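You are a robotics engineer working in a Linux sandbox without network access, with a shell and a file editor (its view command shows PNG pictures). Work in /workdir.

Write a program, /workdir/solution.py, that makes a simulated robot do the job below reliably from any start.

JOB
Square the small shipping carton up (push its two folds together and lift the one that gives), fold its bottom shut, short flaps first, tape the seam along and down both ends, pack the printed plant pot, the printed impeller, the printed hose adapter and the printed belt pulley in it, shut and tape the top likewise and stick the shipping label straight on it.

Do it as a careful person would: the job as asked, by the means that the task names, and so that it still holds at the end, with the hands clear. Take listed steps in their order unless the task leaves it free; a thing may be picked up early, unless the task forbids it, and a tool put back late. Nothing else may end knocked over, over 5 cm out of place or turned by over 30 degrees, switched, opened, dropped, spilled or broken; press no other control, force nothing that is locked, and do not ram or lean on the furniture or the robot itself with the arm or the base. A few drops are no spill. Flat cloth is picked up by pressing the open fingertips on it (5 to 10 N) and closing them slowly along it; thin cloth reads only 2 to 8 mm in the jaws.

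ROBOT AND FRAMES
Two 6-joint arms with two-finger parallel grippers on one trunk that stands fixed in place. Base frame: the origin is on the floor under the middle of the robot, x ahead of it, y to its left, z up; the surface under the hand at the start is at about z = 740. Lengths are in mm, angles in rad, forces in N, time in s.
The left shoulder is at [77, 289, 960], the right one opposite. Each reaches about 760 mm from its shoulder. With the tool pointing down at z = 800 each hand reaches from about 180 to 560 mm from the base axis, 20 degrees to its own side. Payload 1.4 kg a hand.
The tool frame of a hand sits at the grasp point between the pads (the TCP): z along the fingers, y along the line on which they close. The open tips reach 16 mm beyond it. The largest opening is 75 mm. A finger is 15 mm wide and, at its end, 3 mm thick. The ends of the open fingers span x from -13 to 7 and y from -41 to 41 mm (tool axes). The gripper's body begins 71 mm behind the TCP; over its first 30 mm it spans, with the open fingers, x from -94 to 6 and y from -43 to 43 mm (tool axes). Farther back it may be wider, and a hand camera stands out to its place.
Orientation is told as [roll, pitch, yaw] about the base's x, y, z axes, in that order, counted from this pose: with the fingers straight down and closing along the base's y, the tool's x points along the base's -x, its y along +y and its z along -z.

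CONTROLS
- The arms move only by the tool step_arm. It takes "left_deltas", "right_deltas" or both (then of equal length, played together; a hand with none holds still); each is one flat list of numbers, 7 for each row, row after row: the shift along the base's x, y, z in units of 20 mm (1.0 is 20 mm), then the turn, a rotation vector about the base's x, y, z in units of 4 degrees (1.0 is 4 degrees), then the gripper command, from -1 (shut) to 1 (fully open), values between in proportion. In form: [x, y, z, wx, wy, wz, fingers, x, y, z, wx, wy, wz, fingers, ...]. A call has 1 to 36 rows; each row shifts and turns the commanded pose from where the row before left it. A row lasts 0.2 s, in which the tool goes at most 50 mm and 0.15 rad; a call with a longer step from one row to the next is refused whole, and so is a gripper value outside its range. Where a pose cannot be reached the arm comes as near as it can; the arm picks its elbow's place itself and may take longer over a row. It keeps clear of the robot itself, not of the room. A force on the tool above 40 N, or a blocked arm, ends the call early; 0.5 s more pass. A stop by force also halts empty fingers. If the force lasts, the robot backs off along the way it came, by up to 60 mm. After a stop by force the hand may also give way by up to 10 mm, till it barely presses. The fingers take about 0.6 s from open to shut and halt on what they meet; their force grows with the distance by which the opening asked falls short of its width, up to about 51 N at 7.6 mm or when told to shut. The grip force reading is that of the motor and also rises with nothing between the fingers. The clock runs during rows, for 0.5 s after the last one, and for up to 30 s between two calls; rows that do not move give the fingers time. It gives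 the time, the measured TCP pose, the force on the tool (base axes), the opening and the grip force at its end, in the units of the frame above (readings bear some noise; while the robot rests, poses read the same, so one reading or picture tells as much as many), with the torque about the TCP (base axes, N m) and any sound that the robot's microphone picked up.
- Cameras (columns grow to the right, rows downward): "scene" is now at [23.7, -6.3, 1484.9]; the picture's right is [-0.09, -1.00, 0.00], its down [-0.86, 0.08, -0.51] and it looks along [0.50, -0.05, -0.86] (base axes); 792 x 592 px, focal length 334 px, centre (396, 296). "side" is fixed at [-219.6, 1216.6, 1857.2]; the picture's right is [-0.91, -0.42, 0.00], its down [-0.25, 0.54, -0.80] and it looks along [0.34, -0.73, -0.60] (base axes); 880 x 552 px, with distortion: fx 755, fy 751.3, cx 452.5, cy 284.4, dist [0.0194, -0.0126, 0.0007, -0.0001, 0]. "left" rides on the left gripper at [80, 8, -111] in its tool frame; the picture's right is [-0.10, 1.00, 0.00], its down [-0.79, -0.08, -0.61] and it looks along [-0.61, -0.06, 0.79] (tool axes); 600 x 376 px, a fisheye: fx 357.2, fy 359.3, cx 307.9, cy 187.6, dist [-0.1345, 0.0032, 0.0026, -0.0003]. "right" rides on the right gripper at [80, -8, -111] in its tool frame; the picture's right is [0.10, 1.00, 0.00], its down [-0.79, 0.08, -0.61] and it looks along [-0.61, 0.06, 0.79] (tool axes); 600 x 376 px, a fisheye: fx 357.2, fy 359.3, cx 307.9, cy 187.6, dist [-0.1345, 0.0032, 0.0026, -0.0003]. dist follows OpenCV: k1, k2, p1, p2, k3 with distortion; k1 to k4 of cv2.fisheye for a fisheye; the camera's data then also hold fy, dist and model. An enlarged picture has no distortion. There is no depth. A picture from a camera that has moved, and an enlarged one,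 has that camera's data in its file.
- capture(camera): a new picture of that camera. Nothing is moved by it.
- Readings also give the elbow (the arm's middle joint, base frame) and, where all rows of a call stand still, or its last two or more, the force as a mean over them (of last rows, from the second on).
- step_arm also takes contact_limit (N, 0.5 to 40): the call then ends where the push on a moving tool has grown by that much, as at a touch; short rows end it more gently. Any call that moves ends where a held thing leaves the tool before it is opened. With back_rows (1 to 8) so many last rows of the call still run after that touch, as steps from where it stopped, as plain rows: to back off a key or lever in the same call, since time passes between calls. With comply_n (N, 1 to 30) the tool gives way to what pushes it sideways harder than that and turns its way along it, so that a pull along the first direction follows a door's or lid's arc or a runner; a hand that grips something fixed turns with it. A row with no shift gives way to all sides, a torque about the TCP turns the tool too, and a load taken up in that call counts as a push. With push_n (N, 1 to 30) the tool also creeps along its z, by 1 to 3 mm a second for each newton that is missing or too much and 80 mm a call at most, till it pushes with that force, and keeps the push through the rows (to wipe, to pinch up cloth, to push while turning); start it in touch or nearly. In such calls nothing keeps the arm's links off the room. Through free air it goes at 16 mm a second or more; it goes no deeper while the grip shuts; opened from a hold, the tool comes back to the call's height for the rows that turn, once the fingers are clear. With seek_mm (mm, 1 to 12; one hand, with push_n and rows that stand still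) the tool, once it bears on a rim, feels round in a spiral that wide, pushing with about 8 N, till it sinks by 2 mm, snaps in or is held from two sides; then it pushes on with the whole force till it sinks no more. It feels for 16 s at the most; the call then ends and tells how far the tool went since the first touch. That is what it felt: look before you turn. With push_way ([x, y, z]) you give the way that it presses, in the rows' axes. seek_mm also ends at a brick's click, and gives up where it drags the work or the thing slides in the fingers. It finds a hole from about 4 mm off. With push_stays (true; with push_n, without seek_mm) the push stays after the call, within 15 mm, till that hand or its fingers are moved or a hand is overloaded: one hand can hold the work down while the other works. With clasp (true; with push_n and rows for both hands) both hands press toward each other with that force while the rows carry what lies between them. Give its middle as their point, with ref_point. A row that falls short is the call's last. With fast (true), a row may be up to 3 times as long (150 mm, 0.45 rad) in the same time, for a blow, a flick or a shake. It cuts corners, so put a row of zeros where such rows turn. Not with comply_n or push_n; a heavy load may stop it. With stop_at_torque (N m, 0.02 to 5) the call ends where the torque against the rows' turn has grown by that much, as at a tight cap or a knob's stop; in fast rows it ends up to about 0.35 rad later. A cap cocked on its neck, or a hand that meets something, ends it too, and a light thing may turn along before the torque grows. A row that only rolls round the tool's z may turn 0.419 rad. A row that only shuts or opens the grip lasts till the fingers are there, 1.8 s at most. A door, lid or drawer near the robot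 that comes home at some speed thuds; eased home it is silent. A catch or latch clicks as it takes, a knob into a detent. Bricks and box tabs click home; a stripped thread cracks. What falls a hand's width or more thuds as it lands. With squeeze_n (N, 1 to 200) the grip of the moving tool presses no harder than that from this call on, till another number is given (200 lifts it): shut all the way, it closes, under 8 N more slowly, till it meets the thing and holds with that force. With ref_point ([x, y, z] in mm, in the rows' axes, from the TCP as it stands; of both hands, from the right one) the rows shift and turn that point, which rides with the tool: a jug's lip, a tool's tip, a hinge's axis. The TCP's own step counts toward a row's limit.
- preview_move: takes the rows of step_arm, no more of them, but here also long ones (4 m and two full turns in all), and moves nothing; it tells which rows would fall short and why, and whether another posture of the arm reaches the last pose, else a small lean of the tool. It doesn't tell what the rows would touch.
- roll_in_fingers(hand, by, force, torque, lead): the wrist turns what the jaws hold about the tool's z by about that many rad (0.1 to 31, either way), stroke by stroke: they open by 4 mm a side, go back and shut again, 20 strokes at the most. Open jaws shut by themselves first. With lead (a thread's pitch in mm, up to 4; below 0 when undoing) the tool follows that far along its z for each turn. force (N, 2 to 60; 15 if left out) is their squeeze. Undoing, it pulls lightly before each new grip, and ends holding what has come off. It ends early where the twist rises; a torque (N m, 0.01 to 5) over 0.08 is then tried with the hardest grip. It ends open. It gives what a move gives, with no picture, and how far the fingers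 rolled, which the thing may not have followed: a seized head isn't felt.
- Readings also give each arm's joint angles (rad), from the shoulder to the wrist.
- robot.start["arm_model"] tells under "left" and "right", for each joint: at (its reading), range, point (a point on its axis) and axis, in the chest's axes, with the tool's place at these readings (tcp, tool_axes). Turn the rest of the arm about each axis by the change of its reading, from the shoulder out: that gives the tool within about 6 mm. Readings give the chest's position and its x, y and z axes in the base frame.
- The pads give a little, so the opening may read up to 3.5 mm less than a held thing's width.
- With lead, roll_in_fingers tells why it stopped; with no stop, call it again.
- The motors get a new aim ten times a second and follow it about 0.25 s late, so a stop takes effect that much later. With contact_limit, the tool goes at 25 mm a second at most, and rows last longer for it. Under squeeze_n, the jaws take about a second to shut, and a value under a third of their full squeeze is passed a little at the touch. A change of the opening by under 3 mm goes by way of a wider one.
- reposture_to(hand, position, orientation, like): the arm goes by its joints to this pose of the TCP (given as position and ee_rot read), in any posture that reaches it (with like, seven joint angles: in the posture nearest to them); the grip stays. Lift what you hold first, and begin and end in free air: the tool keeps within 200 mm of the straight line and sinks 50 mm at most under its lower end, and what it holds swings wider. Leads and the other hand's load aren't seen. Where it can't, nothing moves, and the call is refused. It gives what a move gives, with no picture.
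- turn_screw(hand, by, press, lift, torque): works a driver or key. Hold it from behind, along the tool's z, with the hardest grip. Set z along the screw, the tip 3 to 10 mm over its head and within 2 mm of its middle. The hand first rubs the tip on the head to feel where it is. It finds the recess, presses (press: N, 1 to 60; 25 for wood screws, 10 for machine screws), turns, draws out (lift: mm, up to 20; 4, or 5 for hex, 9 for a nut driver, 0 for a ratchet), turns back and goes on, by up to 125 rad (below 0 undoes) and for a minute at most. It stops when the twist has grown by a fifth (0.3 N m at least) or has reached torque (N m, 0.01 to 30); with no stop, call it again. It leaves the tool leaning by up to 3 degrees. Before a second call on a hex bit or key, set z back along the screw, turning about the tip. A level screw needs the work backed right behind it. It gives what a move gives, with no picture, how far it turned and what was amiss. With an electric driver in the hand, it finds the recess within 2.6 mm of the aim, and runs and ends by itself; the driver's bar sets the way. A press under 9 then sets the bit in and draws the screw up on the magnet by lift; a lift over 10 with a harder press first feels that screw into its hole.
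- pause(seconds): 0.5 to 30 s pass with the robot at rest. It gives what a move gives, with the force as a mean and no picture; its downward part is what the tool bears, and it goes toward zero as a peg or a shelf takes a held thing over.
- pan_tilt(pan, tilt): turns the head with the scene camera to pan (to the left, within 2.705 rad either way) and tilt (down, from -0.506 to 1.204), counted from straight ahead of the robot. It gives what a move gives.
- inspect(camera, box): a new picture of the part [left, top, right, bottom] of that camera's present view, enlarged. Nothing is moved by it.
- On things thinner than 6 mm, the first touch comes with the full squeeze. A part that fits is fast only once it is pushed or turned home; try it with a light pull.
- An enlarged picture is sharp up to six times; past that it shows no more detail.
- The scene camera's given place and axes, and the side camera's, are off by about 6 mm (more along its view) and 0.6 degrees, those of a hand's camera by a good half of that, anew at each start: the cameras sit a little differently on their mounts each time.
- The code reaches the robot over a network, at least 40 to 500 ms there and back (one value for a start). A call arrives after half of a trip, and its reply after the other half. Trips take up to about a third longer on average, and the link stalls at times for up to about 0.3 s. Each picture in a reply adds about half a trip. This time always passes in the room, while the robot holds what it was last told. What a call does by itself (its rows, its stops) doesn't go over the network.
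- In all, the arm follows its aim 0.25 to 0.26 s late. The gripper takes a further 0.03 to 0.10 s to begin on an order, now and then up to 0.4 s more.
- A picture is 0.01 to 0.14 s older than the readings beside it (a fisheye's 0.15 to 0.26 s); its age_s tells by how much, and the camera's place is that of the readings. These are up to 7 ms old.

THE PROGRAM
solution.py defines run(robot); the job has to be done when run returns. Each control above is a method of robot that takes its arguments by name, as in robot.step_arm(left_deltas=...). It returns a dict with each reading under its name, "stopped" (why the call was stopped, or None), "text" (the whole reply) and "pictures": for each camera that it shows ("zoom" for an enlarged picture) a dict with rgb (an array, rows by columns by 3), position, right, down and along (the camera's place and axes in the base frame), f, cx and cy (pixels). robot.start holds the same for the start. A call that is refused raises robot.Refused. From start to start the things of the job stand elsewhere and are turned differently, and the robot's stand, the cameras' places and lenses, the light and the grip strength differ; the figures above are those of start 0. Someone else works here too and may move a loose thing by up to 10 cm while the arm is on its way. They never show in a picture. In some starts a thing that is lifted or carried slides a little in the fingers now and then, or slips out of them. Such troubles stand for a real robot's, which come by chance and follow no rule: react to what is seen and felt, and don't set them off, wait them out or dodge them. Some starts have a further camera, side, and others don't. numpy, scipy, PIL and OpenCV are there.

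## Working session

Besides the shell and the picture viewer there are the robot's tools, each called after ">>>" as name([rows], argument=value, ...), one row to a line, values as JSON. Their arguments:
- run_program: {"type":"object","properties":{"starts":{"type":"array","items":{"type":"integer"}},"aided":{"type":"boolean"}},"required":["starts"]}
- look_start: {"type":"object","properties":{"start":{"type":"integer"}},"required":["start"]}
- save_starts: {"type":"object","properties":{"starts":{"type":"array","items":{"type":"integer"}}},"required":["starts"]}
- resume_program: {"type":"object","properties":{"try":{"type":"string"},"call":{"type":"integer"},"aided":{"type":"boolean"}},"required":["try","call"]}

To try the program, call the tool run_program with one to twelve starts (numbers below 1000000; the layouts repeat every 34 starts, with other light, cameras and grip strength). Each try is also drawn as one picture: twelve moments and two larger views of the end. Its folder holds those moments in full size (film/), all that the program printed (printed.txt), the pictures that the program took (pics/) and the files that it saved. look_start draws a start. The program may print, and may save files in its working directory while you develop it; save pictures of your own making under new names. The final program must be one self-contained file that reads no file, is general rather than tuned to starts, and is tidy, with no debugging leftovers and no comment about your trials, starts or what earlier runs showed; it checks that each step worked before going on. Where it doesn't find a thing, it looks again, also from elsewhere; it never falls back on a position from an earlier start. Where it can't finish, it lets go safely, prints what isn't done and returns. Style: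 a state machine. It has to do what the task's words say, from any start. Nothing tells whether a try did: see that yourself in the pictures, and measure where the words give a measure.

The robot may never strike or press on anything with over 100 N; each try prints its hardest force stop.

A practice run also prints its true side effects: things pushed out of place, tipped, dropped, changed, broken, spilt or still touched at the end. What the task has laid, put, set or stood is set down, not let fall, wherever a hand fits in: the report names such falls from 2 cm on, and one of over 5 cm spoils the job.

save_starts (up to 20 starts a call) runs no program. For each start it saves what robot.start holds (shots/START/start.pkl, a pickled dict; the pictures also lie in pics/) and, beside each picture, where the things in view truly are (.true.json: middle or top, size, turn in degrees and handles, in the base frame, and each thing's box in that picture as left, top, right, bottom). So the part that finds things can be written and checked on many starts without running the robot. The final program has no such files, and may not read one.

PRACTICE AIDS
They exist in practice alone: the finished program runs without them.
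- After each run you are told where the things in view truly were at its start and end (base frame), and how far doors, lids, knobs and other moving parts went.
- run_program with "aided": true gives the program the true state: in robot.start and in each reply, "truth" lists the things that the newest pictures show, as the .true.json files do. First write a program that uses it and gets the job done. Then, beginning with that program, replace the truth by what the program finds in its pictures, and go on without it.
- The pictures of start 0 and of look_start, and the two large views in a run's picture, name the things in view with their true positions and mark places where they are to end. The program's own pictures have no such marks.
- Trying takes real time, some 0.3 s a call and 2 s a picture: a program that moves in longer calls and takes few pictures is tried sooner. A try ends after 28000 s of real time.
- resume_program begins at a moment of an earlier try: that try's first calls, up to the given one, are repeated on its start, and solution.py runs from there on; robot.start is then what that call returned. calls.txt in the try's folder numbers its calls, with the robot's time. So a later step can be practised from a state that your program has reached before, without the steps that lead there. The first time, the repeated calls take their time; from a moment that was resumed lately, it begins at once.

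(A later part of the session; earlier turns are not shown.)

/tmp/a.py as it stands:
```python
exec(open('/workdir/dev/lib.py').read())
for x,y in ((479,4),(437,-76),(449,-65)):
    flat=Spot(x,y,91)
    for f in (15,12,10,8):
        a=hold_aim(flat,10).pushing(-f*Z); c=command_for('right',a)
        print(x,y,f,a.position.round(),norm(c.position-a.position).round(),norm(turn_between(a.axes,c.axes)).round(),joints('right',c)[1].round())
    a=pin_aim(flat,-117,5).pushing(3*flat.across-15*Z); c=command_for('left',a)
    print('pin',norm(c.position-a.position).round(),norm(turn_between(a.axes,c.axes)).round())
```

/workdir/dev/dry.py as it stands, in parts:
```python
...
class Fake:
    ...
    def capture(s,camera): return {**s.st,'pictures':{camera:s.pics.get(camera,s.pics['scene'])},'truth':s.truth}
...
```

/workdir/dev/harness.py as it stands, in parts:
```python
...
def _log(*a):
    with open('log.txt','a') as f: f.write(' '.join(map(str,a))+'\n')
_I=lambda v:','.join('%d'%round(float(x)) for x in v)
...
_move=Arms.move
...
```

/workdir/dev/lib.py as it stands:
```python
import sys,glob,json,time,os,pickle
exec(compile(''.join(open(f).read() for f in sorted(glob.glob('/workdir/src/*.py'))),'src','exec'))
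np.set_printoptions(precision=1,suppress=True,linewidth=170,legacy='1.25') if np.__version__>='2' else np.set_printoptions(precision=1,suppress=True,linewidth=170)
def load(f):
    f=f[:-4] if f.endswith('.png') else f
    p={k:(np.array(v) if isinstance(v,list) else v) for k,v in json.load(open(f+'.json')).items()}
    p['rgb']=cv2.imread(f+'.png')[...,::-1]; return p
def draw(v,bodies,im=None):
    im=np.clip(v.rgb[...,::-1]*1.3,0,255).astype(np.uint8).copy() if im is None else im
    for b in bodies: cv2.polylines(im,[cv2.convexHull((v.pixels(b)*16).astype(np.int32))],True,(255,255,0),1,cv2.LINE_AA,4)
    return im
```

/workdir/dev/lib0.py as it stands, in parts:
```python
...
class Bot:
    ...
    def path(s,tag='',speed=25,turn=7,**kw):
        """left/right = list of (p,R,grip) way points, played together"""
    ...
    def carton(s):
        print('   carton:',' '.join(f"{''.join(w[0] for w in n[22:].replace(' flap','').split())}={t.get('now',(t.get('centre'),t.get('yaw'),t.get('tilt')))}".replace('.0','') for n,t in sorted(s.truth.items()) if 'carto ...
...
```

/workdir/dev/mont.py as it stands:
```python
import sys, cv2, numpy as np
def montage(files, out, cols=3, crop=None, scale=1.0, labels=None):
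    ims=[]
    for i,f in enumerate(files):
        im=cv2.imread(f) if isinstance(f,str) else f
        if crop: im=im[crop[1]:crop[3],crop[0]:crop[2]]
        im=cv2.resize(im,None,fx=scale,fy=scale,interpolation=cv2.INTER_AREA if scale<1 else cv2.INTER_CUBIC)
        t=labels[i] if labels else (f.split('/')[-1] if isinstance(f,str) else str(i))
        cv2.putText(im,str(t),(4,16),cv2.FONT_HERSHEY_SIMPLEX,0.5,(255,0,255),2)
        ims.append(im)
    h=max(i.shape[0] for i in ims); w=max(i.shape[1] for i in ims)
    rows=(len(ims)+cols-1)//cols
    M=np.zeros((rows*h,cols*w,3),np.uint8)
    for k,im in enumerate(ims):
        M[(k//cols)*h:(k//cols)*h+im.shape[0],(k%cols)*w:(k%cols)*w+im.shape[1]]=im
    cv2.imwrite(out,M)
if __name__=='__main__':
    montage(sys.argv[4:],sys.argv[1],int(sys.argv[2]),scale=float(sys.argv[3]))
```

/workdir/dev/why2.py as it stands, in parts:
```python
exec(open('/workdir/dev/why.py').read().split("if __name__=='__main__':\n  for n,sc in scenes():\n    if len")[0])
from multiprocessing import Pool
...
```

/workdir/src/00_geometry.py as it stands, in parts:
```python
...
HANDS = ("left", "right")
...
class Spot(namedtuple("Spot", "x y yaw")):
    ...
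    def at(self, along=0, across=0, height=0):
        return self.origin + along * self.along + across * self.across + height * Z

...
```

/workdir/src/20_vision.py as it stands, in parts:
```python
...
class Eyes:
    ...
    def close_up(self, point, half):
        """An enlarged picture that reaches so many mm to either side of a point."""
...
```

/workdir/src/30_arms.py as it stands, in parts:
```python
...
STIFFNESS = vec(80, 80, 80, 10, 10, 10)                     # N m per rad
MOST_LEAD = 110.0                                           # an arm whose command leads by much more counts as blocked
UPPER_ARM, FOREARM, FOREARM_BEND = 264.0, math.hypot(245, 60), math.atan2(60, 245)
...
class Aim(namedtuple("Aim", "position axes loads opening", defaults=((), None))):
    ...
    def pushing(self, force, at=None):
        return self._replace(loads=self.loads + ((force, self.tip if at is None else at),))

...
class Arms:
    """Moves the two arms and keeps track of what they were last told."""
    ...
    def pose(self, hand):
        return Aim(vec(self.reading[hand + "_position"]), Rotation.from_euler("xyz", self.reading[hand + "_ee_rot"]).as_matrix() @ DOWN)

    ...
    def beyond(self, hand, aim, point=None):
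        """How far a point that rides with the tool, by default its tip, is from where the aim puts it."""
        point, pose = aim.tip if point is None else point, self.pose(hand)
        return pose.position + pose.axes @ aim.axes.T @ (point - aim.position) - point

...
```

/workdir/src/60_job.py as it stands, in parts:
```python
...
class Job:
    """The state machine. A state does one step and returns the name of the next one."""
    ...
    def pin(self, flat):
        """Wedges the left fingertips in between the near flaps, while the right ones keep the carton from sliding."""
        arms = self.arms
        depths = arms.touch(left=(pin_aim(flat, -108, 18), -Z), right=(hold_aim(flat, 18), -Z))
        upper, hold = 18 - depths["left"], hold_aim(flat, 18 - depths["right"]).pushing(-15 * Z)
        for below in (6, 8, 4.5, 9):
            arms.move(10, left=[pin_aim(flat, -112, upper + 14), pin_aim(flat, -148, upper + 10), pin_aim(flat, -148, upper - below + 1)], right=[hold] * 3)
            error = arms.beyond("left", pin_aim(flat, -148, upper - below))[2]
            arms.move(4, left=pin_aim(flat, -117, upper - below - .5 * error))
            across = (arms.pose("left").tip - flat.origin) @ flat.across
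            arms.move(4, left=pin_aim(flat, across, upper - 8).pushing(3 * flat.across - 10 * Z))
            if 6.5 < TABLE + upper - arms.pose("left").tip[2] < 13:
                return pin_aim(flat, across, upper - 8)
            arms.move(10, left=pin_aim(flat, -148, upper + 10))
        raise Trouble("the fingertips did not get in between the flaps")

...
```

```bash
cd /workdir; cat src/10_things.py; cat src/50_plan.py
```

```text
# ---------------------------------------------------------------- the shapes of things, each in its own frame

class Box:
    """An obstacle: a box between two corners, in the frame of a spot, optionally leaning back."""

    def __init__(self, spot, low, high, lean=0):
        self.axes = spot.axes @ rot(Y, lean)
        self.centre = spot.origin + self.axes @ (vec(low) + vec(high)) / 2
        self.half = (vec(high) - vec(low)) / 2

    def corners(self):
        return self.centre + corners(-self.half, self.half) @ self.axes.T


def clearance(spheres, boxes):
    """The least distance between the spheres and the boxes; negative where they overlap."""
    if not boxes:
        return 999.0
    local = (spheres[:, :3] - vec([b.centre for b in boxes])[:, None]) @ vec([b.axes for b in boxes])
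    out = np.abs(local) - vec([b.half for b in boxes])[:, None]
    distance = np.sqrt((np.maximum(out, 0) ** 2).sum(2)) + np.minimum(out.max(2), 0)
    return float((distance - spheres[:, 3]).min())


def separation(a, b):
    """The least distance between two sets of spheres."""
    return float((np.sqrt(((a[:, None, :3] - b[:, :3]) ** 2).sum(2)) - a[:, None, 3] - b[:, 3]).min())


ORIGIN = Spot(0, 0, 0)
PLATE_BACK, PLATE_FRONT, PLATE_SIDE, PLATE_TOP = -72.6, 153.7, 408.2, 893.0
TRUNK = [Box(ORIGIN, (PLATE_BACK, -PLATE_SIDE, 85), (PLATE_FRONT, PLATE_SIDE, PLATE_TOP - TABLE)),
         Box(ORIGIN, (-70, -30, 0), (-10, 30, 700)), Box(ORIGIN, (-70, -70, 690), (50, 70, 850))]

# A part is a stack of drums (radius, bottom, top); it is gripped with the fingertips at grip height.
Part = namedtuple("Part", "name colour hand drums grip")
POT = Part("plant pot", "purple", "left", ((20.5, 0, 8), (23, 8, 17), (25.5, 17, 40), (24, 40, 48)), 22)
IMPELLER = Part("impeller", "red", "left", ((27, 0, 4), (25, 4, 20), (8, 20, 26)), 3)
ADAPTER = Part("hose adapter", "green", "right", ((22.5, 0, 18), (25, 18, 22), (16, 22, 38)), 6)
PULLEY = Part("belt pulley", "yellow", "right", ((23, 0, 22),), 6)
PARTS = (IMPELLER, PULLEY, ADAPTER, POT)


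def part_size(part):
    return max(d[0] for d in part.drums), part.drums[-1][2]


def part_box(part, spot):
    radius, height = part_size(part)
    return Box(spot, (-radius, -radius, 0), (radius, radius, height))


# The tape gun lies on its side, x towards its roller; its own frame has z = 0 in the middle of the tape's width.
GUN_HALF = 29.0
GUN_ROLL = drum(33, 11, 51, -23, 26)
GUN_HANDLE = corners((-149, -26, -16), (-25, -8, 13))
GUN_ROLLER = drum(140, -49, 11, -24, 24)
ROLLER = vec(142, -51, 0)
GUN_TAPE = np.vstack([drum(142, -51, 12, -23, 24), drum(66, 20, 8, -23, 24)])
GUN_SPHERES = np.vstack([beads((-138, -17, 0), (-30, -17, 0), 18, 6), np.c_[ring(33, 11, 0, 24, 6), np.full(6, 34)],
                         [(100, -22, 0, 28), (140, -47, -14, 16), (140, -47, 14, 16)]])


def gun_boxes(spot):
    return [Box(spot, (-153, -30, 0), (-20, -4, 48)), Box(spot, (-22, -47, 0), (90, 63, 60)),
            Box(spot, (90, -63, 0), (154, -5, 58))]


# The feeder's x points to the label's free end.
FEEDER = corners((-59, -60, 0), (59, 60, 75))
LABEL_LENGTH, LABEL_WIDTH, LABEL_HEIGHT, LABEL_AHEAD = 114.0, 76.0, 75.0, 26.0
LABEL = corners((-LABEL_LENGTH / 2, -LABEL_WIDTH / 2, 0), (LABEL_LENGTH / 2, LABEL_WIDTH / 2, 0))


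def feeder_boxes(spot):
    return [Box(spot, (-59, -60, 0), (59, 60, 76)), Box(spot, (59, -39, 60), (84, 39, 78))]


# The instruction board leans back along its x; it is known by its brown pictures (to the left, up, radius).
BOARD_LEAN = 25
BOARD_PICTURES = ((148, 226, 28), (50, 228, 32), (-48, 228, 30), (-147, 228, 33), (148, 140, 35), (50, 142, 38),
                  (-49, 132, 34), (100, 52, 39), (-99, 50, 42))


def board_pictures(spot, grown=0):
    return [spot.put(ring(up, left, 0, radius + grown)[:, ::-1] @ rot(Y, BOARD_LEAN).T) for left, up, radius in BOARD_PICTURES]


def board_box(spot):
    return Box(spot, (0, -212, 0), (90, 212, 300), BOARD_LEAN)


# The carton's x runs along its seam. Flat, its spot is the middle of the lower long wall.
END, FLANK, WALL, FLAP = 113.0, 77.0, 104.0, 75.0
TUBE = WALL / 2 + FLAP
UPSIDE_DOWN, UPRIGHT = 181.0, 108.0       # the height of the shut upper face, standing on the open flaps or on the bottom
FLAT_LOW, FLAT_HIGH, FLAT_SLOT = vec(-261, -TUBE, 0), vec(111, TUBE, 11), -42.0


def lying_shape(skew):
    """The carton on its long wall, with the end walls at an angle: 0 is flat and 90 is square."""
    top = vec(-150 * cos(skew), 0, max(150 * sin(skew) + 3, 11))
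    low = corners((-END + 1, -TUBE, 0), (END - 1, TUBE, 0))[::2]
    return np.vstack([low, low + top])


def tube_shape(skew):
    """The carton on an open end, with the end walls at an angle to the long ones."""
    return corners((-END, -FLANK, 0), (END, FLANK, 2 * TUBE)) @ vec(X, (cos(skew), sin(skew), 0), Z)


def standing_shape(top, flaps=()):
    """The walls, and the upper flaps (left, right, near, far) folded in by their angles."""
    bodies = [corners((-END, -FLANK, 0), (END, FLANK, top - 3))]
    for angle, out, hinge, width in zip(flaps, (X, -X, Y, -Y), (END - 3, END - 3, FLANK, FLANK), (71, 71, 110, 110)):
        edge = hinge * out + (top - 4) * Z + width * np.outer((1, -1), cross(Z, out))
        bodies.append(np.vstack([edge, edge + FLAP * (cos(angle) * Z - sin(angle) * out)]))
    return bodies


def room_boxes(bench):
    """The walls, the door beside the bench, and the next job's things beyond the yellow line."""
    return [Box(bench, (-900, -1200, -200), (700, -1010, 900)), Box(bench, (-900, -1200, -200), (-80, -905, 900)),
            Box(bench, (630, -1200, -200), (800, 900, 900)), Box(bench, (70, 40, 0), (300, 150, 45)),
            Box(bench, (50, 150, 0), (330, 700, 95)), Box(Spot(*bench.at(370, -220)[:2], bench.yaw), (0, -215, 0), (90, 215, 300), BOARD_LEAN)]


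def table_box(bench):
    return Box(bench, (0, -1010, -40), (630, 900, 0))


def cloud(spot, low, high):
    """Points, as spheres of no size, that fill the lower and the upper face of a box."""
    x, y = (np.linspace(a, b, math.ceil((b - a) / 38) + 1) for a, b in zip(low[:2], high[:2]))
    return spot.put(np.stack(np.meshgrid(x, y, (low[2], high[2]), [0.]), -1).reshape(-1, 4))


# ---------------------------------------------------------------- where to work

class Sweep:
    """The room that some poses take up, with the carton's or the gun's own, and how near they come to the arms' limits."""

    def __init__(self, poses, *clouds):
        self.reach, spheres = 999, []
        for hand, aim, *burden in poses:
            q, spare = joints(hand, aim)
            self.reach = min(self.reach, spare)
            spheres.append(arm_spheres(hand, q, aim.opening or SHUT, *burden))
        self.spheres = np.vstack(spheres + list(clouds))

    def cost(self, obstacles, room=22, trunk_room=14):
        return shortfall(self.reach, 35) + shortfall(clearance(self.spheres, TRUNK), trunk_room) + shortfall(clearance(self.spheres, obstacles), room)


def shortfall(value, wanted):
    return max(0, wanted - value) ** 2


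def cheapest(cost, candidates):
    costs = [cost(candidate) for candidate in candidates]
    return candidates[int(np.argmin(costs))], min(costs)


def squaring_sweep(flat):
    poses = [("left", pin_aim(flat, -140, 0))] + [("right", fold_aim(flat, angle)) for angle in (30, 90, 135)]
    poses += [("right", fold_aim(flat, 0, 163)), ("right", hold_aim(flat, 5))] + [(hand, clasp_aim(hand, flat, STAND_UP, 0, 0, 20)) for hand in HANDS]
    leaning_wall = [cloud(flat, (END + rise, -TUBE, rise), (END + rise, TUBE, rise)) for rise in (25, 50, 75, 105)]
    return Sweep(poses, cloud(flat, FLAT_LOW, FLAT_HIGH), *leaning_wall)


def square_on_sweep(carton):
    poses = [("left", pinch_aim(carton, top, opening=50).back(back)) for top in (UPRIGHT, UPSIDE_DOWN) for back in (0, 60)]
    for hand in HANDS:
        poses += [(hand, clasp_aim(hand, carton, quarter, share, lift, gap)) for quarter in (STAND_UP, LAY_DOWN, SET_UPRIGHT)
                  for share, lift, gap in ((0, 0, 22), (.4, 15, 0), (1, 15, 0), (1, 0, 22)) if share > .5 or not quarter.limp]
        poses += [(hand, short_flap_aim(hand, carton, UPSIDE_DOWN, angle)) for angle in (0, 160)]
    poses += [(part.hand, slot_aim(part, carton, SLOTS[part].entry, 0, height)) for part in (ADAPTER, POT) for height in (75, 200)]
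    return Sweep(poses, cloud(carton, (-END, -TUBE, 0), (END, TUBE, 2 * FLANK)))


def taping_sweep(carton):
    poses = [(hand, slide_aim(hand, carton, UPSIDE_DOWN + 30)) for hand in HANDS]
    for top in (UPRIGHT, UPSIDE_DOWN):
        poses += [("left", pinch_aim(carton, top, 66)), ("left", straddle_aim(carton, top, 90, 80)), ("left", steady_aim(carton, top))]
        poses += [("right", roller_aim(carton, REVERSED_GRIP, along, top + up, pitch), gun_burden(REVERSED_GRIP))
                  for along, up, pitch in ((-145, -50, -15), (-135, 20, -15), (98, 7, 15), (124, -50, 52), (150, 40, 40))]
    return Sweep(poses, cloud(carton, (-END, -FLANK, 0), (END, FLANK, UPSIDE_DOWN)))


def gun_sweep(gun, grips):
    poses = [("right", gun_grip_aim(gun, grip, lift, 56)) for grip in grips for lift in (0, 70)]
    return Sweep(poses, gun.put(GUN_SPHERES + vec(0, 0, GUN_HALF, 0)))


def best_gun_grip(spots, obstacles):
    """The plain grip that suits the gun at all of some spots."""
    return PLAIN_GRIPS[cheapest(lambda tilt: tilt + sum(gun_sweep(spot, [PLAIN_GRIPS[tilt]]).cost(obstacles) for spot in spots), list(PLAIN_GRIPS))[0]]


def part_sweep(hand, part, spot, way, tilt):
    aim = part_aim(part, spot, way, tilt, opening=WIDE)
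    return Sweep([(hand, aim), (hand, aim.shifted(70 * Z))])


def best_grasp(hand, part, spot, tilts, obstacles):
    """The way and tilt for picking up a part, and what they cost."""
    natural = azimuth(outward(hand, spot.origin))

    def cost(choice):
        return part_sweep(hand, part, spot, heading(natural + choice[0]), choice[1]).cost(obstacles, 16, 30) + (choice[0] / 20) ** 2 + choice[1] / 5

    (turn, tilt), least = cheapest(cost, [(turn, tilt) for turn in range(-105, 106, 15) for tilt in tilts])
    return heading(natural + turn), tilt, least


def best_label_grip(label, obstacles):
    """The angle to the label's length and the tilt at which the left hand takes it best."""
    def cost(choice):
        grip = label_aim(label, LABEL_HEIGHT, *choice, opening=36)
        poses = [("left", aim) for aim in (grip, grip.back(40), grip.shifted(70 * label.along + 60 * Z))]
        return Sweep(poses).cost(obstacles, 10, 30) + (choice[0] / 3) ** 2 + (choice[1] / 2) ** 2

    return cheapest(cost, [(skew, tilt) for skew in range(-50, 51, 5) for tilt in (10, 20, 30, 40, 50)])[0]


class Plan:
    """Spots for squaring the carton, for two-handed work, for taping, and for laying the gun down in between."""

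    def __init__(self, scene):
        self.scene = scene
        self.fixed = scene.fixed_boxes()
        self.parts = [part_box(part, spot) for part, spot in scene.parts.items()]
        self.parked = []
        self.grips = (best_gun_grip([scene.gun], self.fixed), REVERSED_GRIP)
        self.square_on = self.station(square_on_sweep, SQUARE_ON, Spot(425, 0, 0), FLANK + 15)
        self.taping = self.station(taping_sweep, ASLANT, Spot(450, -80, 0), 130)
        turned = [cloud(self.square_on.towards(self.taping, share), (-END, -FLANK, 0), (END, FLANK, 10)) for share in (.3, .6)]
        later = [square_on_sweep(self.square_on).spheres, taping_sweep(self.taping).spheres, *turned]
        for _ in range(2):              # these two spots vie for the room on the right
            self.squaring = self.station(squaring_sweep, SQUARE_ON, scene.carton, 135)
            if self.squaring_cost(scene.carton) < self.squaring_cost(self.squaring) + 60:
                self.squaring = scene.carton
            dragged = [cloud(scene.carton.towards(self.squaring, share), FLAT_LOW, FLAT_HIGH) for share in np.linspace(0, 1, 6)]
            self.work = np.vstack([squaring_sweep(self.squaring).spheres, *dragged, *later])
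            self.parking = self.parking_spot()
            self.parked = gun_boxes(self.parking)
        self.busy = np.vstack([self.work, gun_sweep(self.parking, self.grips).spheres, gun_sweep(scene.gun, self.grips[:1]).spheres])

    def inland(self, point):
        """How far a point lies behind the table's front edge."""
        return (point - self.scene.bench.origin) @ self.scene.bench.along

    def in_the_way(self, spheres, room=14):
        return sum(120 for box in self.parts if clearance(spheres, [box]) < room)

    def station_cost(self, sweep_of, spot, inland):
        sweep = sweep_of(spot)
        return sweep.cost(self.fixed) + shortfall(clearance(sweep.spheres, self.parked), 22) + self.in_the_way(sweep.spheres) \
            + 3 * shortfall(self.inland(spot.origin), inland)

    def squaring_cost(self, flat):
        return self.station_cost(squaring_sweep, flat, 135) + shortfall(8, abs(wrap(flat.yaw - SQUARE_ON)))

    def station(self, sweep_of, yaw, liked, inland):
        def cost(spot):
            return self.station_cost(sweep_of, spot, inland) + (spot.off(liked)[0] / 12) ** 2

        best = cheapest(cost, [Spot(x, y, yaw) for x in range(390, 520, 30) for y in range(-180, 121, 40)])[0]
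        return cheapest(cost, [Spot(best.x + x, best.y + y, yaw) for x in range(-20, 21, 8) for y in (-20, 0, 20)])[0]

    def parking_cost(self, gun):
        if min(self.inland(gun.at(along)) for along in (-130, 130)) < 25 or clearance(gun.put(GUN_SPHERES + vec(0, 0, GUN_HALF, 0)), self.fixed) < 5:
            return 1e6
        sweep = gun_sweep(gun, self.grips)
        carton = Box(self.taping, (-END, -FLANK, 0), (END, FLANK, UPSIDE_DOWN))
        room = clearance(self.work, gun_boxes(gun))
        return sweep.cost(self.fixed + [carton]) + self.in_the_way(sweep.spheres, 28) + shortfall(room, 22) + 2000 * (room < 3)

    def parking_spot(self):
        spots = [Spot(x, y, yaw) for x in range(260, 621, 45) for y in range(-540, -259, 45) for yaw in (*range(-130, -50, 15), *range(45, 125, 15))]
        best = cheapest(self.parking_cost, spots)[0]
        return cheapest(self.parking_cost, [Spot(best.x + x, best.y + y, best.yaw + yaw) for x in range(-24, 25, 12)
                                            for y in range(-24, 25, 12) for yaw in (-7, 0, 7)])[0]

    def part_cost(self, part, spot):
        """How badly a part at a spot hinders the work, or is out of reach when its turn comes."""
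        others = [part_box(other, at) for other, at in self.scene.parts.items() if other != part]
        carton = Box(self.square_on, (-END - 35, -FLANK, 0), (END + 35, FLANK, UPSIDE_DOWN))
        grasp = best_grasp(part.hand, part, spot, (SLOTS[part].tilt,), self.fixed + others + self.parked + [carton])[2]
        return grasp + 4 * shortfall(clearance(self.busy, [part_box(part, spot)]), 16)

    def better_spot(self, part):
        """The hand that should move a part before the work begins, and to which spot; that is None where it can stay."""
        spot, bench = self.scene.parts[part], self.scene.bench
        present = self.part_cost(part, spot)
        if present < 200:
            return part.hand, None
        now = self.scene.boxes(without=part)
        grasps = {hand: best_grasp(hand, part, spot, TILTS, now) for hand in HANDS}
        hand = min(HANDS, key=lambda side: grasps[side][2] + 400 * (side != part.hand))
        spots = [Spot(*bench.at(ahead, right)[:2], 0) for ahead in range(42, 400, 28) for right in range(20, 960, 28)]
        spots = [s for s in spots if clearance(np.r_[s.at(0, 0, 20), 27][None], now) > 14
                 and all(190 < norm(level(s.origin - (60, 300 * SIDE[side], 0))) < (560 if side == part.hand else 645) for side in (hand, part.hand))]
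        spots = sorted(spots, key=lambda s: 4 * shortfall(clearance(self.busy, [part_box(part, s)]), 25) + s.off(spot)[0] / 10)[:36]
        if not spots:
            return hand, None
        best, cost = cheapest(lambda s: self.part_cost(part, s) + best_grasp(hand, part, s, grasps[hand][1:2], now)[2] + s.off(spot)[0] / 10, spots)
        return hand, best if cost < present - 40 else None


class Scene:
    """Where the things are, as last seen or left."""

    def __init__(self):
        self.bench = self.board = self.feeder = self.gun = self.carton = None
        self.carton_size = (FLAT_LOW, FLAT_HIGH)
        self.parts = {}

    def fixed_boxes(self, without=None):
        boxes = room_boxes(self.bench) if self.bench else []
        boxes += [board_box(self.board)] if self.board else []
        return boxes + (feeder_boxes(self.feeder) if self.feeder and without != "feeder" else [])

    def boxes(self, without=None):
        boxes = self.fixed_boxes(without) + [part_box(part, spot) for part, spot in self.parts.items() if part != without]
        boxes += gun_boxes(self.gun) if self.gun and without != "gun" else []
        return boxes + ([Box(self.carton, *self.carton_size)] if self.carton and without != "carton" else [])
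```

```bash
cd /workdir; sed -i 's/norm(c.position-a.position).round()/round(norm(c.position-a.position))/g; s/norm(turn_between(a.axes,c.axes)).round()/round(norm(turn_between(a.axes,c.axes)))/g; s/joints(.right.,c)\[1\].round()/round(joints("right",c)[1])/' /tmp/a.py; python3 /tmp/a.py; ls runs/077_start9/pics | tail -30 | tr '\n' ' '; ls runs/077_start9/film
```

```text
479 4 15 [558. -15. 762.] 111 18 100
479 4 12 [558. -15. 762.] 108 18 100
479 4 10 [558. -15. 762.] 91 15 99
479 4 8 [558. -15. 762.] 73 12 97
pin 67 12
437 -76 15 [518. -93. 764.] 97 16 124
437 -76 12 [518. -93. 764.] 78 13 122
437 -76 10 [518. -93. 764.] 66 11 121
437 -76 8 [518. -93. 764.] 53 9 120
pin 71 11
449 -65 15 [529. -82. 763.] 105 17 120
449 -65 12 [529. -82. 763.] 84 14 118
449 -65 10 [529. -82. 763.] 71 12 117
449 -65 8 [529. -82. 763.] 57 9 115
pin 71 12
112_zoom.json 112_zoom.png 121_zoom.json 121_zoom.png 122_zoom.json 122_zoom.png 129_zoom.json 129_zoom.png 130_zoom.json 130_zoom.png 136_zoom.json 136_zoom.png 137_zoom.json 137_zoom.png 144_zoom.json 144_zoom.png 145_zoom.json 145_zoom.png 162_scene.json 162_scene.png 163_zoom.json 163_zoom.png 166_zoom.json 166_zoom.png 174_zoom.json 174_zoom.png 193_scene.json 193_scene.png 194_zoom.json 194_zoom.png 00_0s.png
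01_14s.png
02_31s.png
03_43s.png
04_63s.png
05_80s.png
06_98s.png
07_121s.png
08_159s.png
09_212s.png
10_245s.png
11_281s.png
```

```bash
cd /workdir; cat > /tmp/e.py <<'E'
import sys; sys.path.insert(0,'/workdir/dev'); from ed import *
sub('30_arms','MOST_LEAD = 110.0 ','MOST_LEAD = 100.0 ')
sub('60_job','depths["right"]).pushing(-15 * Z)','depths["right"]).pushing(-11 * Z)')
E
python3 /tmp/e.py; cat > dev/t3.py <<'E'
def _tr(tag):
    _R.capture(camera='side') if 0 else None
    job.eyes.close_up(job.scene.carton.at(0,0,120),330); T=_R.fresh; N='small shipping carton'
    _log('   > T',tag,'#%d'%_R.n,_I(T[N]['centre']),T[N].get('yaw'),T[N].get('tilt'),'in',N+' inside' in T and _I(T[N+' inside']['top']),[t['now'] for n,t in sorted(T.items()) if n.startswith(N) and 'now' in t and ('right wall' in n or 'left wall' in n)][:1],
         [_I(job.arms.pose(h).tip)+' e'+_I(job.arms.beyond(h,job.arms.aim[h])) for h in HANDS])
_mv=Arms.move
def _m(*a,**k):
    L=[v for v in k.values() if isinstance(v,list)]
    n=len(L[0]) if L else 1
    if _sys._getframe(1).f_code.co_name!='carry_carton': return _mv(*a,**k)
    for i in range(n):
        _move(*a,**{h:(v[i:i+1] if isinstance(v,list) else v) for h,v in k.items()}); _tr(str(i))
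Arms.move=_m
_su=Job.stand_up
def _test(s):
    _su(s); _tr('rest'); raise SystemExit
Job.stand_up=_test
E
./mk none "exec(open(\"/workdir/dev/t3.py\").read(),globals())"
```

```text
04:44:47
```

>>> resume_program(try="077_start9", call=87, aided=true)

```text
start 9: the program ran to its end; ended at 203 s after 31 calls; force stops 0; side effects: none; picture: runs/078_start9/film.png
truly, at the start (base frame, mm): small shipping carton middle [380.0, 35.0, 742.0], turned -90.0 degrees; printed plant pot middle [262.0, 386.0, 764.0], turned -70.0 degrees; small shipping carton inside top [335.0, 35.0, 818.0], turned -90.0 degrees; printed impeller middle [272.0, 264.0, 753.0], turned -128.0 degrees; printed hose adapter middle [229.0, -287.0, 759.0], turned 144.0 degrees; printed belt pulley middle [264.0, -362.0, 751.0], turned -97.0 degrees; shipping label middle [492.0, 257.0, 815.0], turned -45.0 degrees; small shipping carton back bottom flap middle [291.0, -115.0, 751.0], turned to 0.0 degrees (shut 90.0, open 0.0); small shipping carton back wall middle [380.0, -115.0, 751.0], turned to 178.0 degrees (shut 90.0, open 0.0); small shipping carton back top flap middle [469.0, -115.0, 751.0], turned to 0.0 degrees (shut 90.0, open 0.0); small shipping carton left bottom flap middle [295.0, 70.0, 748.0], turned to 0.0 degrees (shut 90.0, open 0.0); small shipping carton left wall middle [380.0, 70.0, 748.0], turned to 2.0 degrees (shut 90.0, open 0.0); label feeder middle [511.0, 276.0, 777.0], turned -45.0 degrees; small shipping carton front bottom flap middle [291.0, 35.0, 742.0], turned to 0.0 degrees (shut 90.0, open 0.0); small shipping carton left top flap middle [465.0, 70.0, 748.0], turned to 0.0 degrees (shut 90.0, open 0.0); small shipping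 carton front top flap middle [469.0, 35.0, 742.0], turned to 0.0 degrees (shut 90.0, open 0.0)
truly, at the end (base frame, mm): small shipping carton middle [303.0, -37.0, 866.0], turned -97.0 degrees; printed plant pot middle [262.0, 386.0, 764.0], turned -70.0 degrees; small shipping carton inside top [379.0, -47.0, 911.0], turned -97.0 degrees; printed impeller middle [272.0, 264.0, 753.0], turned -128.0 degrees; printed hose adapter middle [272.0, -431.0, 759.0], turned 164.0 degrees; printed belt pulley middle [264.0, -362.0, 751.0], turned -97.0 degrees; shipping label middle [492.0, 257.0, 815.0], turned -45.0 degrees; small shipping carton right bottom flap middle [365.0, -151.0, 951.0], turned to 0.0 degrees (shut 90.0, open 0.0); small shipping carton left bottom flap middle [394.0, 70.0, 951.0], turned to 0.4 degrees (shut 90.0, open 0.0); small shipping carton back bottom flap middle [456.0, -43.0, 955.0], turned to 0.0 degrees (shut 90.0, open 0.0); small shipping carton right wall middle [365.0, -151.0, 866.0], turned to 95.1 degrees (shut 90.0, open 0.0); small shipping carton front bottom flap middle [303.0, -37.0, 955.0], turned to 0.0 degrees (shut 90.0, open 0.0); small shipping carton left wall middle [394.0, 71.0, 866.0], turned to 95.1 degrees (shut 90.0, open 0.0); small shipping carton back wall middle [456.0, -43.0, 866.0], turned to 84.9 degrees (shut 90.0, open 0.0); small shipping carton right top flap middle [365.0, -151.0, 782.0], turned to -0.0 degrees (shut 90.0, open 0.0)
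truly, parts that move: small shipping carton back bottom flap turns from 90 (shut) to 0 (open) degrees: 0 at the start, 0 to 0 on the way, 0 at the end; small shipping carton back wall turns from 90 (shut) to 0 (open) degrees: 178 at the start, 45 to 178 on the way, 84.9 at the end; small shipping carton back top flap turns from 90 (shut) to 0 (open) degrees: 0 at the start, 0 to 0 on the way, -0 at the end; small shipping carton left bottom flap turns from 90 (shut) to 0 (open) degrees: 0 at the start, 0 to 0.4 on the way, 0.4 at the end; small shipping carton left wall turns from 90 (shut) to 0 (open) degrees: 2 at the start, 2 to 135 on the way, 95.1 at the end; small shipping carton front bottom flap turns from 90 (shut) to 0 (open) degrees: 0 at the start, -0.1 to 0.4 on the way, 0 at the end; small shipping carton left top flap turns from 90 (shut) to 0 (open) degrees: 0 at the start, 0 to 0.4 on the way, 0.4 at the end; small shipping carton front top flap turns from 90 (shut) to 0 (open) degrees: 0 at the start, 0 to 0.1 on the way, 0 at the end
```

```bash
cd /workdir; ./lg 078 "" | grep "> T\|fit_c" | cut -c1-200; cd runs/078_start9/pics; ls *zoom.png | tr '\n' ' '; cd /workdir; python3 dev/mont.py view/a.png 4 0.5 $(ls runs/078_start9/pics/*zoom.png | tail -12)
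```

```text
   > fit_carton #88 421,-71,90 [] q0.92 | C 445,-76,742 y-91.0 t0 in 400,-75,819 bb=0 bt=0 bw=88 rb=0 rt=0 rw=91
   > fit_carton #89 430,-81,180 [29.9] q0.95 | C 445,-76,742 y-91.0 t0 in 400,-75,819 bb=0 bt=0 bw=88 rb=0 rt=0 rw=91
   > fit_carton #89 446,-60,90 [85.2] q0.98 | C 445,-76,742 y-91.0 t0 in 400,-75,819 bb=0 bt=0 bw=88 rb=0 rt=0 rw=91
   > fit_carton #89 446,-75,89 [91.2] q0.99 | C 445,-76,742 y-91.0 t0 in 400,-75,819 bb=0 bt=0 bw=88 rb=0 rt=0 rw=91
   > fit_carton #91 445,-75,89 [] q0.99 | C 445,-76,742 y-91.0 t0 in 400,-75,819 bb=0 bt=0 bw=88 lb=0 lt=0 lw=91 rb=0 rt=0 rw=91
   > T 0 #96 447,-69,742 -88.0 0 in 402,-71,818 [85.8] ['441,36,839 e-5,-3,0', '450,-190,843 e6,-2,4']
   > T 1 #98 442,-69,752 -88.0 1 in 398,-70,829 [85.8] ['439,36,850 e-8,-3,-6', '447,-190,853 e3,-1,-3']
   > T 2 #100 403,-61,788 -88.0 15 in 379,-59,873 [84.2] ['424,46,881 e-10,-3,-7', '432,-181,885 e0,-2,-3']
   > T 3 #102 370,-53,818 -88.0 28 in 366,-48,906 [83.4] ['412,56,901 e-10,-2,-8', '420,-171,907 e0,-1,-2']
   > T 4 #104 340,-45,844 -88.0 41 in 356,-39,931 [84.0] ['401,66,916 e-8,-1,-4', '406,-162,918 e1,-1,-1']
   > T 5 #106 317,-40,862 -88.0 54 in 352,-33,943 [85.3] ['394,73,918 e-7,-1,-2', '394,-155,919 e2,-1,-1']
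   > T 6 #108 309,-43,871 -91.0 67 in 361,-38,942 [90.1] ['403,74,906 e-7,0,-2', '389,-155,907 e0,-1,-2']
   > T 7 #110 305,-44,873 -97.0 80 in 373,-48,931 [98.0] ['418,73,887 e-4,-1,0', '377,-155,885 e-1,-1,-2']
   > T 0 #112 303,-40,869 -98.0 90 in 379,-49,914 [97.0] ['424,71,874 e2,-3,11', '375,-155,864 e-3,-1,1']
   > T 0 #114 303,-37,866 -97.0 90 in 379,-47,911 [95.1] ['421,74,867 e-1,1,4', '377,-156,862 e-1,-2,-1']
   > T 1 #116 303,-37,866 -97.0 90 in 379,-47,911 [95.1] ['419,101,875 e-3,-1,-2', '376,-179,875 e-2,3,-2']
   > T rest #118 303,-37,866 -97.0 90 in 379,-47,911 [95.1] ['393,298,1219 e-1,-2,-1', '394,-299,1217 e0,1,-3']
112_zoom.png 113_zoom.png 115_zoom.png 121_zoom.png 123_zoom.png 125_zoom.png 127_zoom.png 129_zoom.png 131_zoom.png 133_zoom.png 136_zoom.png 138_zoom.png 140_zoom.png 142_zoom.png 145_zoom.png 
```

View /workdir/view/a.png

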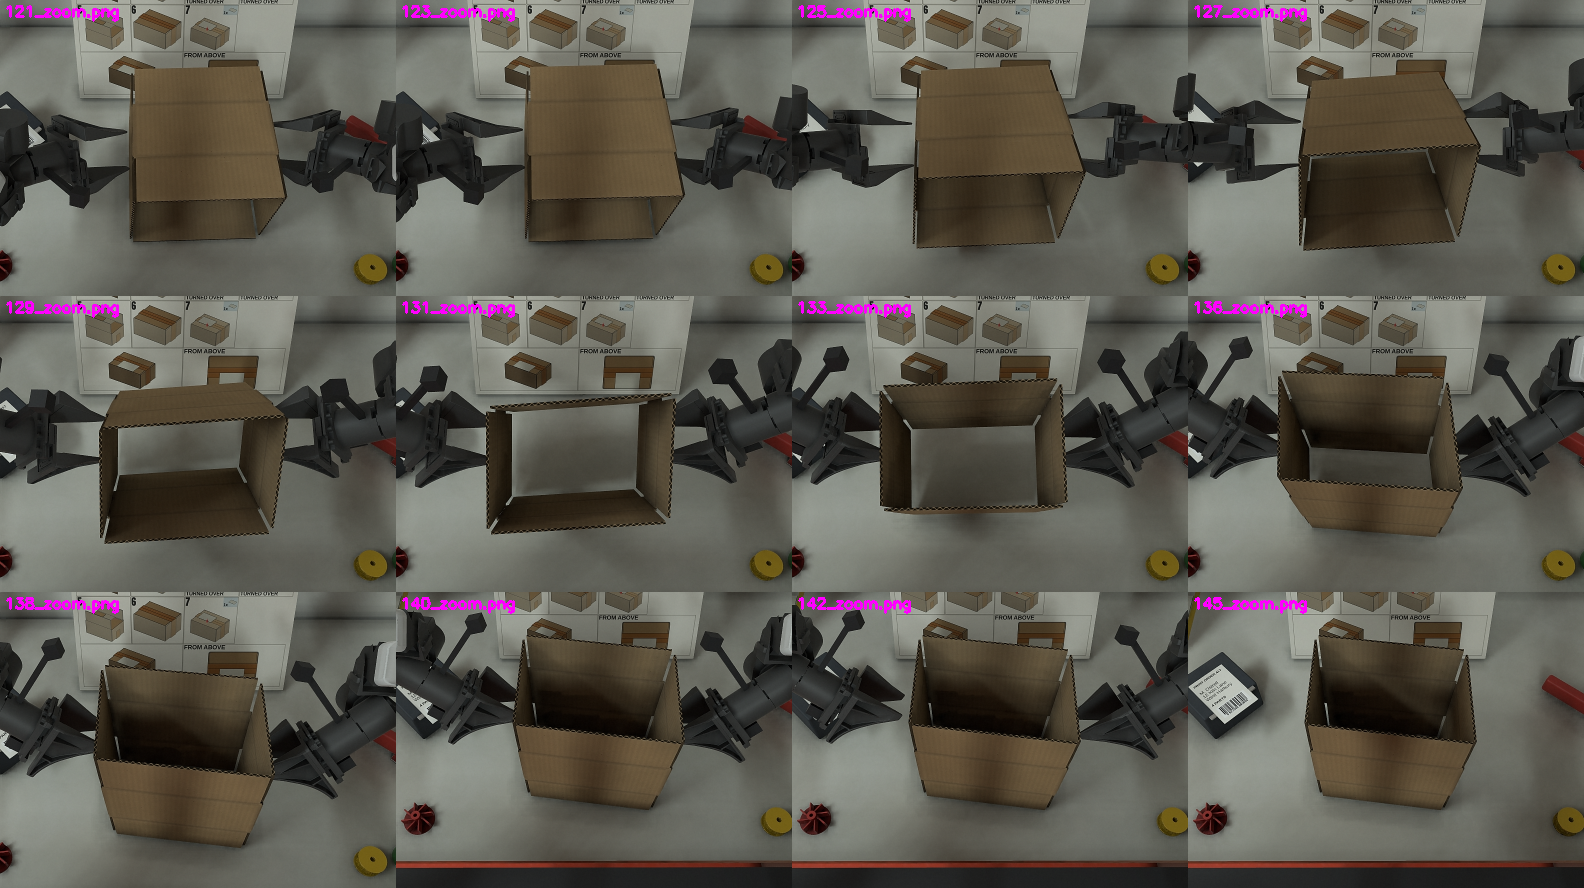

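```bash
cd /workdir; cat > dev/t3.py <<'E'
def _tr(tag):
    job.eyes.close_up(job.scene.carton.at(0,0,120),330); T=_R.fresh; N='small shipping carton'
    _log('   > T',tag,'#%d'%_R.n,_I(T[N]['centre']),T[N].get('yaw'),T[N].get('tilt'),'in',N+' inside' in T and _I(T[N+' inside']['top']),[t['now'] for n,t in sorted(T.items()) if n.startswith(N) and 'now' in t and ('right wall' in n or 'left wall' in n)][:1],
         [_I(job.arms.pose(h).tip)+' e'+_I(job.arms.beyond(h,job.arms.aim[h])) for h in HANDS])
_mv=Arms.move
_EV=int(globals().get('_EV',99))
def _m(*a,**k):
    L=[v for v in k.values() if isinstance(v,list)]
    n=len(L[0]) if L else 1
    if _sys._getframe(1).f_code.co_name!='carry_carton': return _mv(*a,**k)
    for i in range(0,n,_EV):
        _move(*a,**{h:(v[i:i+_EV] if isinstance(v,list) else v) for h,v in k.items()}); _tr(str(i))
Arms.move=_m
_su=Job.stand_up
def _test(s):
    _su(s); _tr('rest'); raise SystemExit
Job.stand_up=_test
E
./mk none "exec(open(\"/workdir/dev/t3.py\").read(),globals())"
```

```text
04:48:12
```

>>> resume_program(try="077_start9", call=87, aided=true)

```text
start 9: the program ran to its end; ended at 197 s after 15 calls; force stops 0; side effects: none; picture: runs/079_start9/film.png
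truly, at the start (base frame, mm): small shipping carton middle [380.0, 35.0, 742.0], turned -90.0 degrees; printed plant pot middle [262.0, 386.0, 764.0], turned -70.0 degrees; small shipping carton inside top [335.0, 35.0, 818.0], turned -90.0 degrees; printed impeller middle [272.0, 264.0, 753.0], turned -128.0 degrees; printed hose adapter middle [229.0, -287.0, 759.0], turned 144.0 degrees; printed belt pulley middle [264.0, -362.0, 751.0], turned -97.0 degrees; shipping label middle [492.0, 257.0, 815.0], turned -45.0 degrees; small shipping carton back bottom flap middle [291.0, -115.0, 751.0], turned to 0.0 degrees (shut 90.0, open 0.0); small shipping carton back wall middle [380.0, -115.0, 751.0], turned to 178.0 degrees (shut 90.0, open 0.0); small shipping carton back top flap middle [469.0, -115.0, 751.0], turned to 0.0 degrees (shut 90.0, open 0.0); small shipping carton left bottom flap middle [295.0, 70.0, 748.0], turned to 0.0 degrees (shut 90.0, open 0.0); small shipping carton left wall middle [380.0, 70.0, 748.0], turned to 2.0 degrees (shut 90.0, open 0.0); label feeder middle [511.0, 276.0, 777.0], turned -45.0 degrees; small shipping carton front bottom flap middle [291.0, 35.0, 742.0], turned to 0.0 degrees (shut 90.0, open 0.0); small shipping carton left top flap middle [465.0, 70.0, 748.0], turned to 0.0 degrees (shut 90.0, open 0.0); small shipping carton front top flap middle [469.0, 35.0, 742.0], turned to 0.0 degrees (shut 90.0, open 0.0)
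truly, at the end (base frame, mm): small shipping carton middle [303.0, -38.0, 866.0], turned -98.0 degrees; printed plant pot middle [262.0, 386.0, 764.0], turned -70.0 degrees; small shipping carton inside top [379.0, -48.0, 911.0], turned -98.0 degrees; printed impeller middle [272.0, 264.0, 753.0], turned -128.0 degrees; printed hose adapter middle [272.0, -431.0, 759.0], turned 164.0 degrees; printed belt pulley middle [264.0, -362.0, 751.0], turned -97.0 degrees; shipping label middle [492.0, 257.0, 815.0], turned -45.0 degrees; small shipping carton right bottom flap middle [365.0, -151.0, 951.0], turned to 0.0 degrees (shut 90.0, open 0.0); small shipping carton left bottom flap middle [394.0, 70.0, 951.0], turned to 0.4 degrees (shut 90.0, open 0.0); small shipping carton back bottom flap middle [456.0, -43.0, 955.0], turned to 0.0 degrees (shut 90.0, open 0.0); small shipping carton front bottom flap middle [303.0, -38.0, 955.0], turned to 0.0 degrees (shut 90.0, open 0.0); small shipping carton right wall middle [365.0, -151.0, 866.0], turned to 95.8 degrees (shut 90.0, open 0.0); small shipping carton left wall middle [394.0, 70.0, 866.0], turned to 95.8 degrees (shut 90.0, open 0.0); small shipping carton back wall middle [456.0, -43.0, 866.0], turned to 84.2 degrees (shut 90.0, open 0.0)
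truly, parts that move: small shipping carton back bottom flap turns from 90 (shut) to 0 (open) degrees: 0 at the start, 0 to 0 on the way, 0 at the end; small shipping carton back wall turns from 90 (shut) to 0 (open) degrees: 178 at the start, 82.2 to 178 on the way, 84.2 at the end; small shipping carton back top flap turns from 90 (shut) to 0 (open) degrees: 0 at the start, 0 to 0 on the way, 0 at the end; small shipping carton left bottom flap turns from 90 (shut) to 0 (open) degrees: 0 at the start, 0 to 0.4 on the way, 0.4 at the end; small shipping carton left wall turns from 90 (shut) to 0 (open) degrees: 2 at the start, 2 to 97.8 on the way, 95.8 at the end; small shipping carton front bottom flap turns from 90 (shut) to 0 (open) degrees: 0 at the start, 0 to 0 on the way, 0 at the end; small shipping carton left top flap turns from 90 (shut) to 0 (open) degrees: 0 at the start, 0 to 0.4 on the way, 0.4 at the end; small shipping carton front top flap turns from 90 (shut) to 0 (open) degrees: 0 at the start, 0 to 0 on the way, 0 at the end
```

```bash
cd /workdir; ./lg 079 "" | grep "> T\|tou" | cut -c1-200;./lg 077 start9 | grep "^#9[34] " | cut -c1-200; ./lg 078 "" | grep "^#9[34] " | cut -c1-200; python3 dev/mont.py view/a.png 4 0.5 $(ls runs/079_start9/pics/*zoom.png | tail -4)
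```

```text
   > T 0 #96 305,-44,873 -97.0 80 in 373,-48,930 [97.8] ['420,73,888 e-2,-1,1', '377,-155,885 e-1,-1,-2']
   > T 0 #98 303,-39,869 -98.0 90 in 379,-49,914 [96.8] ['425,71,874 e3,-3,11', '375,-154,863 e-3,-1,0']
   > T 0 #100 303,-38,866 -98.0 90 in 379,-48,911 [95.8] ['419,101,873 e-3,-1,-4', '375,-180,875 e-3,2,-2']
   > T rest #102 303,-38,866 -98.0 90 in 379,-48,911 [95.8] ['392,298,1217 e-2,-2,-3', '393,-298,1221 e-1,2,1']
#93 179s clasp:454 tou |l 448,37,839 e1,7,0 F-3,6,2 w62.0 |r 453,-191,843 e8,-11,4 F1,-6,2 w62.0
#94 180s clasp:454 tou |l 449,36,839 e2,10,0 F-1,6,-2 w61.7 |r 453,-191,843 e8,-10,4 F0,-5,2 w62.0
#93 179s clasp:454 _m |l 448,38,839 e2,7,0 F-1,4,3 w62.0 |r 453,-190,843 e8,-11,4 F0,-5,2 w62.0
#94 180s clasp:454 _m |l 449,37,839 e2,10,0 F-2,6,2 w62.0 |r 453,-190,843 e8,-10,4 F0,-5,2 w62.0
```

```bash
cd /workdir; grep "^#9[0-6] " runs/077_start9/log.txt | cut -c1-200; grep "^#9[0-9] " runs/079_start9/log.txt | cut -c1-200; sed -n 90,98p runs/077_start9/calls.txt; sed -n 90,98p runs/079_start9/calls.txt; grep "^#1[34][0-9] " runs/077_start13/log.txt | tail -9| cut -c1-200; head -c 1500 runs/077_start9/printed.txt; ls runs/077_start9 runs/077_start9/film | head -40
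```

```text
#90 176s clasp:446 tra |l 448,63,865 e1,1,1 F1,0,2 w62.0 |r 445,-212,865 e1,0,1 F0,0,1 w62.0
#92 178s clasp:453 cla |l 446,61,839 e-1,1,0 F-3,3,6 w62.0 |r 443,-210,840 e-1,0,1 F-1,-2,5 w62.0
#93 179s clasp:454 tou |l 448,37,839 e1,7,0 F-3,6,2 w62.0 |r 453,-191,843 e8,-11,4 F1,-6,2 w62.0
#94 180s clasp:454 tou |l 449,36,839 e2,10,0 F-1,6,-2 w61.7 |r 453,-191,843 e8,-10,4 F0,-5,2 w62.0
#95 187s carry_cart:470 car |l 417,63,897 e-5,-11,10 F-10,0,2 w62.0 |r 382,-146,900 e4,8,13 F-3,-1,2 w62.0
#96 188s carry_cart:471 car |l 420,62,875 e-2,-11,12 F0,0,1 w62.0 |r 380,-146,874 e2,8,11 F-1,-1,2 w62.0
#90 177s clasp:446 _m |l 447,63,866 e0,1,2 F2,1,4 w62.0 |r 445,-211,865 e0,0,1 F0,0,2 w62.0
#92 178s clasp:453 _m |l 446,62,839 e-1,1,0 F-1,-1,2 w62.0 |r 444,-210,841 e-1,0,2 F1,0,3 w62.0
#93 179s clasp:454 _m |l 449,37,839 e2,7,0 F-1,4,2 w61.7 |r 453,-190,842 e8,-11,3 F2,-7,0 w62.0
#94 180s clasp:454 _m |l 449,37,839 e2,10,0 F-5,9,7 w62.0 |r 453,-191,842 e8,-10,3 F0,-5,0 w62.0
90 176.9 s step_arm
91 177.0 s inspect
92 178.1 s step_arm
93 179.8 s step_arm
94 180.6 s step_arm
95 187.1 s step_arm
96 188.7 s step_arm
97 190.4 s step_arm
98 196.4 s step_arm
90 177.0 s step_arm
91 177.0 s inspect
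92 178.1 s step_arm
93 179.9 s step_arm
94 180.6 s step_arm
95 187.1 s step_arm
96 187.2 s inspect
97 188.8 s step_arm
98 188.9 s inspect
#137 327s clasp:446 tra |l 461,70,865 e3,3,1 F-4,1,3 w61.9 |r 463,-207,863 e1,0,-1 F1,-1,1 w61.9
#139 329s clasp:453 cla |l 457,67,837 e0,2,-2 F0,2,2 w61.9 |r 463,-206,839 e1,-1,0 F-1,-2,2 w61.9
#140 331s clasp:454 tou |l 464,45,837 e6,10,-2 F-2,4,2 w61.9 |r 467,-181,839 e5,-7,0 F3,-4,-1 w61.9
#141 332s clasp:454 tou |l 465,46,837 e7,10,-2 F-1,5,2 w61.9 |r 467,-181,839 e5,-9,0 F1,-5,1 w61.6
#142 339s carry_cart:470 car |l 451,107,890 e-3,-7,3 F-7,0,0 w61.9 |r 410,-108,888 e0,5,1 F-4,-1,0 w61.9
#143 341s carry_cart:471 car |l 455,105,877 e1,-9,14 F-2,2,3 w61.9 |r 410,-107,871 e0,6,8 F-1,-2,3 w61.9
#144 343s carry_cart:473 car |l 454,142,876 e0,0,-1 F-6,-2,-2 w61.9 |r 409,-140,872 e-1,1,-5 F0,1,-1 w61.9
#145 349s carry_cart:474 tra |l 393,300,1217 e-1,0,-3 F1,1,0 w61.9 |r 396,-297,1215 e3,3,-5 F-3,-1,-7 w61.9
#149 354s let_go:102 tra |l 393,301,1217 e-1,1,-3 F-1,0,-2 w61.9
runs/077_start9:
calls.txt
film
film.png
log.txt
pics
printed.txt
scene.pkl
snap_000_survey.json
snap_000_survey.pkl
snap_008_make_room.json
snap_008_make_room.pkl
snap_029_fetch_gun.json
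snap_029_fetch_gun.pkl
snap_052_align.json
snap_052_align.pkl
snap_059_align.json
snap_059_align.pkl
snap_066_align.json
snap_066_align.pkl
snap_067_square.json
snap_067_square.pkl
snap_087_stand_up.json
snap_087_stand_up.pkl
snap_098_stand_up.json
snap_098_stand_up.pkl
snap_100_recover.json
snap_100_recover.pkl
snap_105_stand_up.json
snap_105_stand_up.pkl
snap_107_recover.json
snap_107_recover.pkl
snap_112_stand_up.json
snap_112_stand_up.pkl
snap_114_recover.json
snap_114_recover.pkl
snap_119_stand_up.json
snap_119_stand_up.pkl
snap_121_recover.json
snap_121_recover.pkl
```

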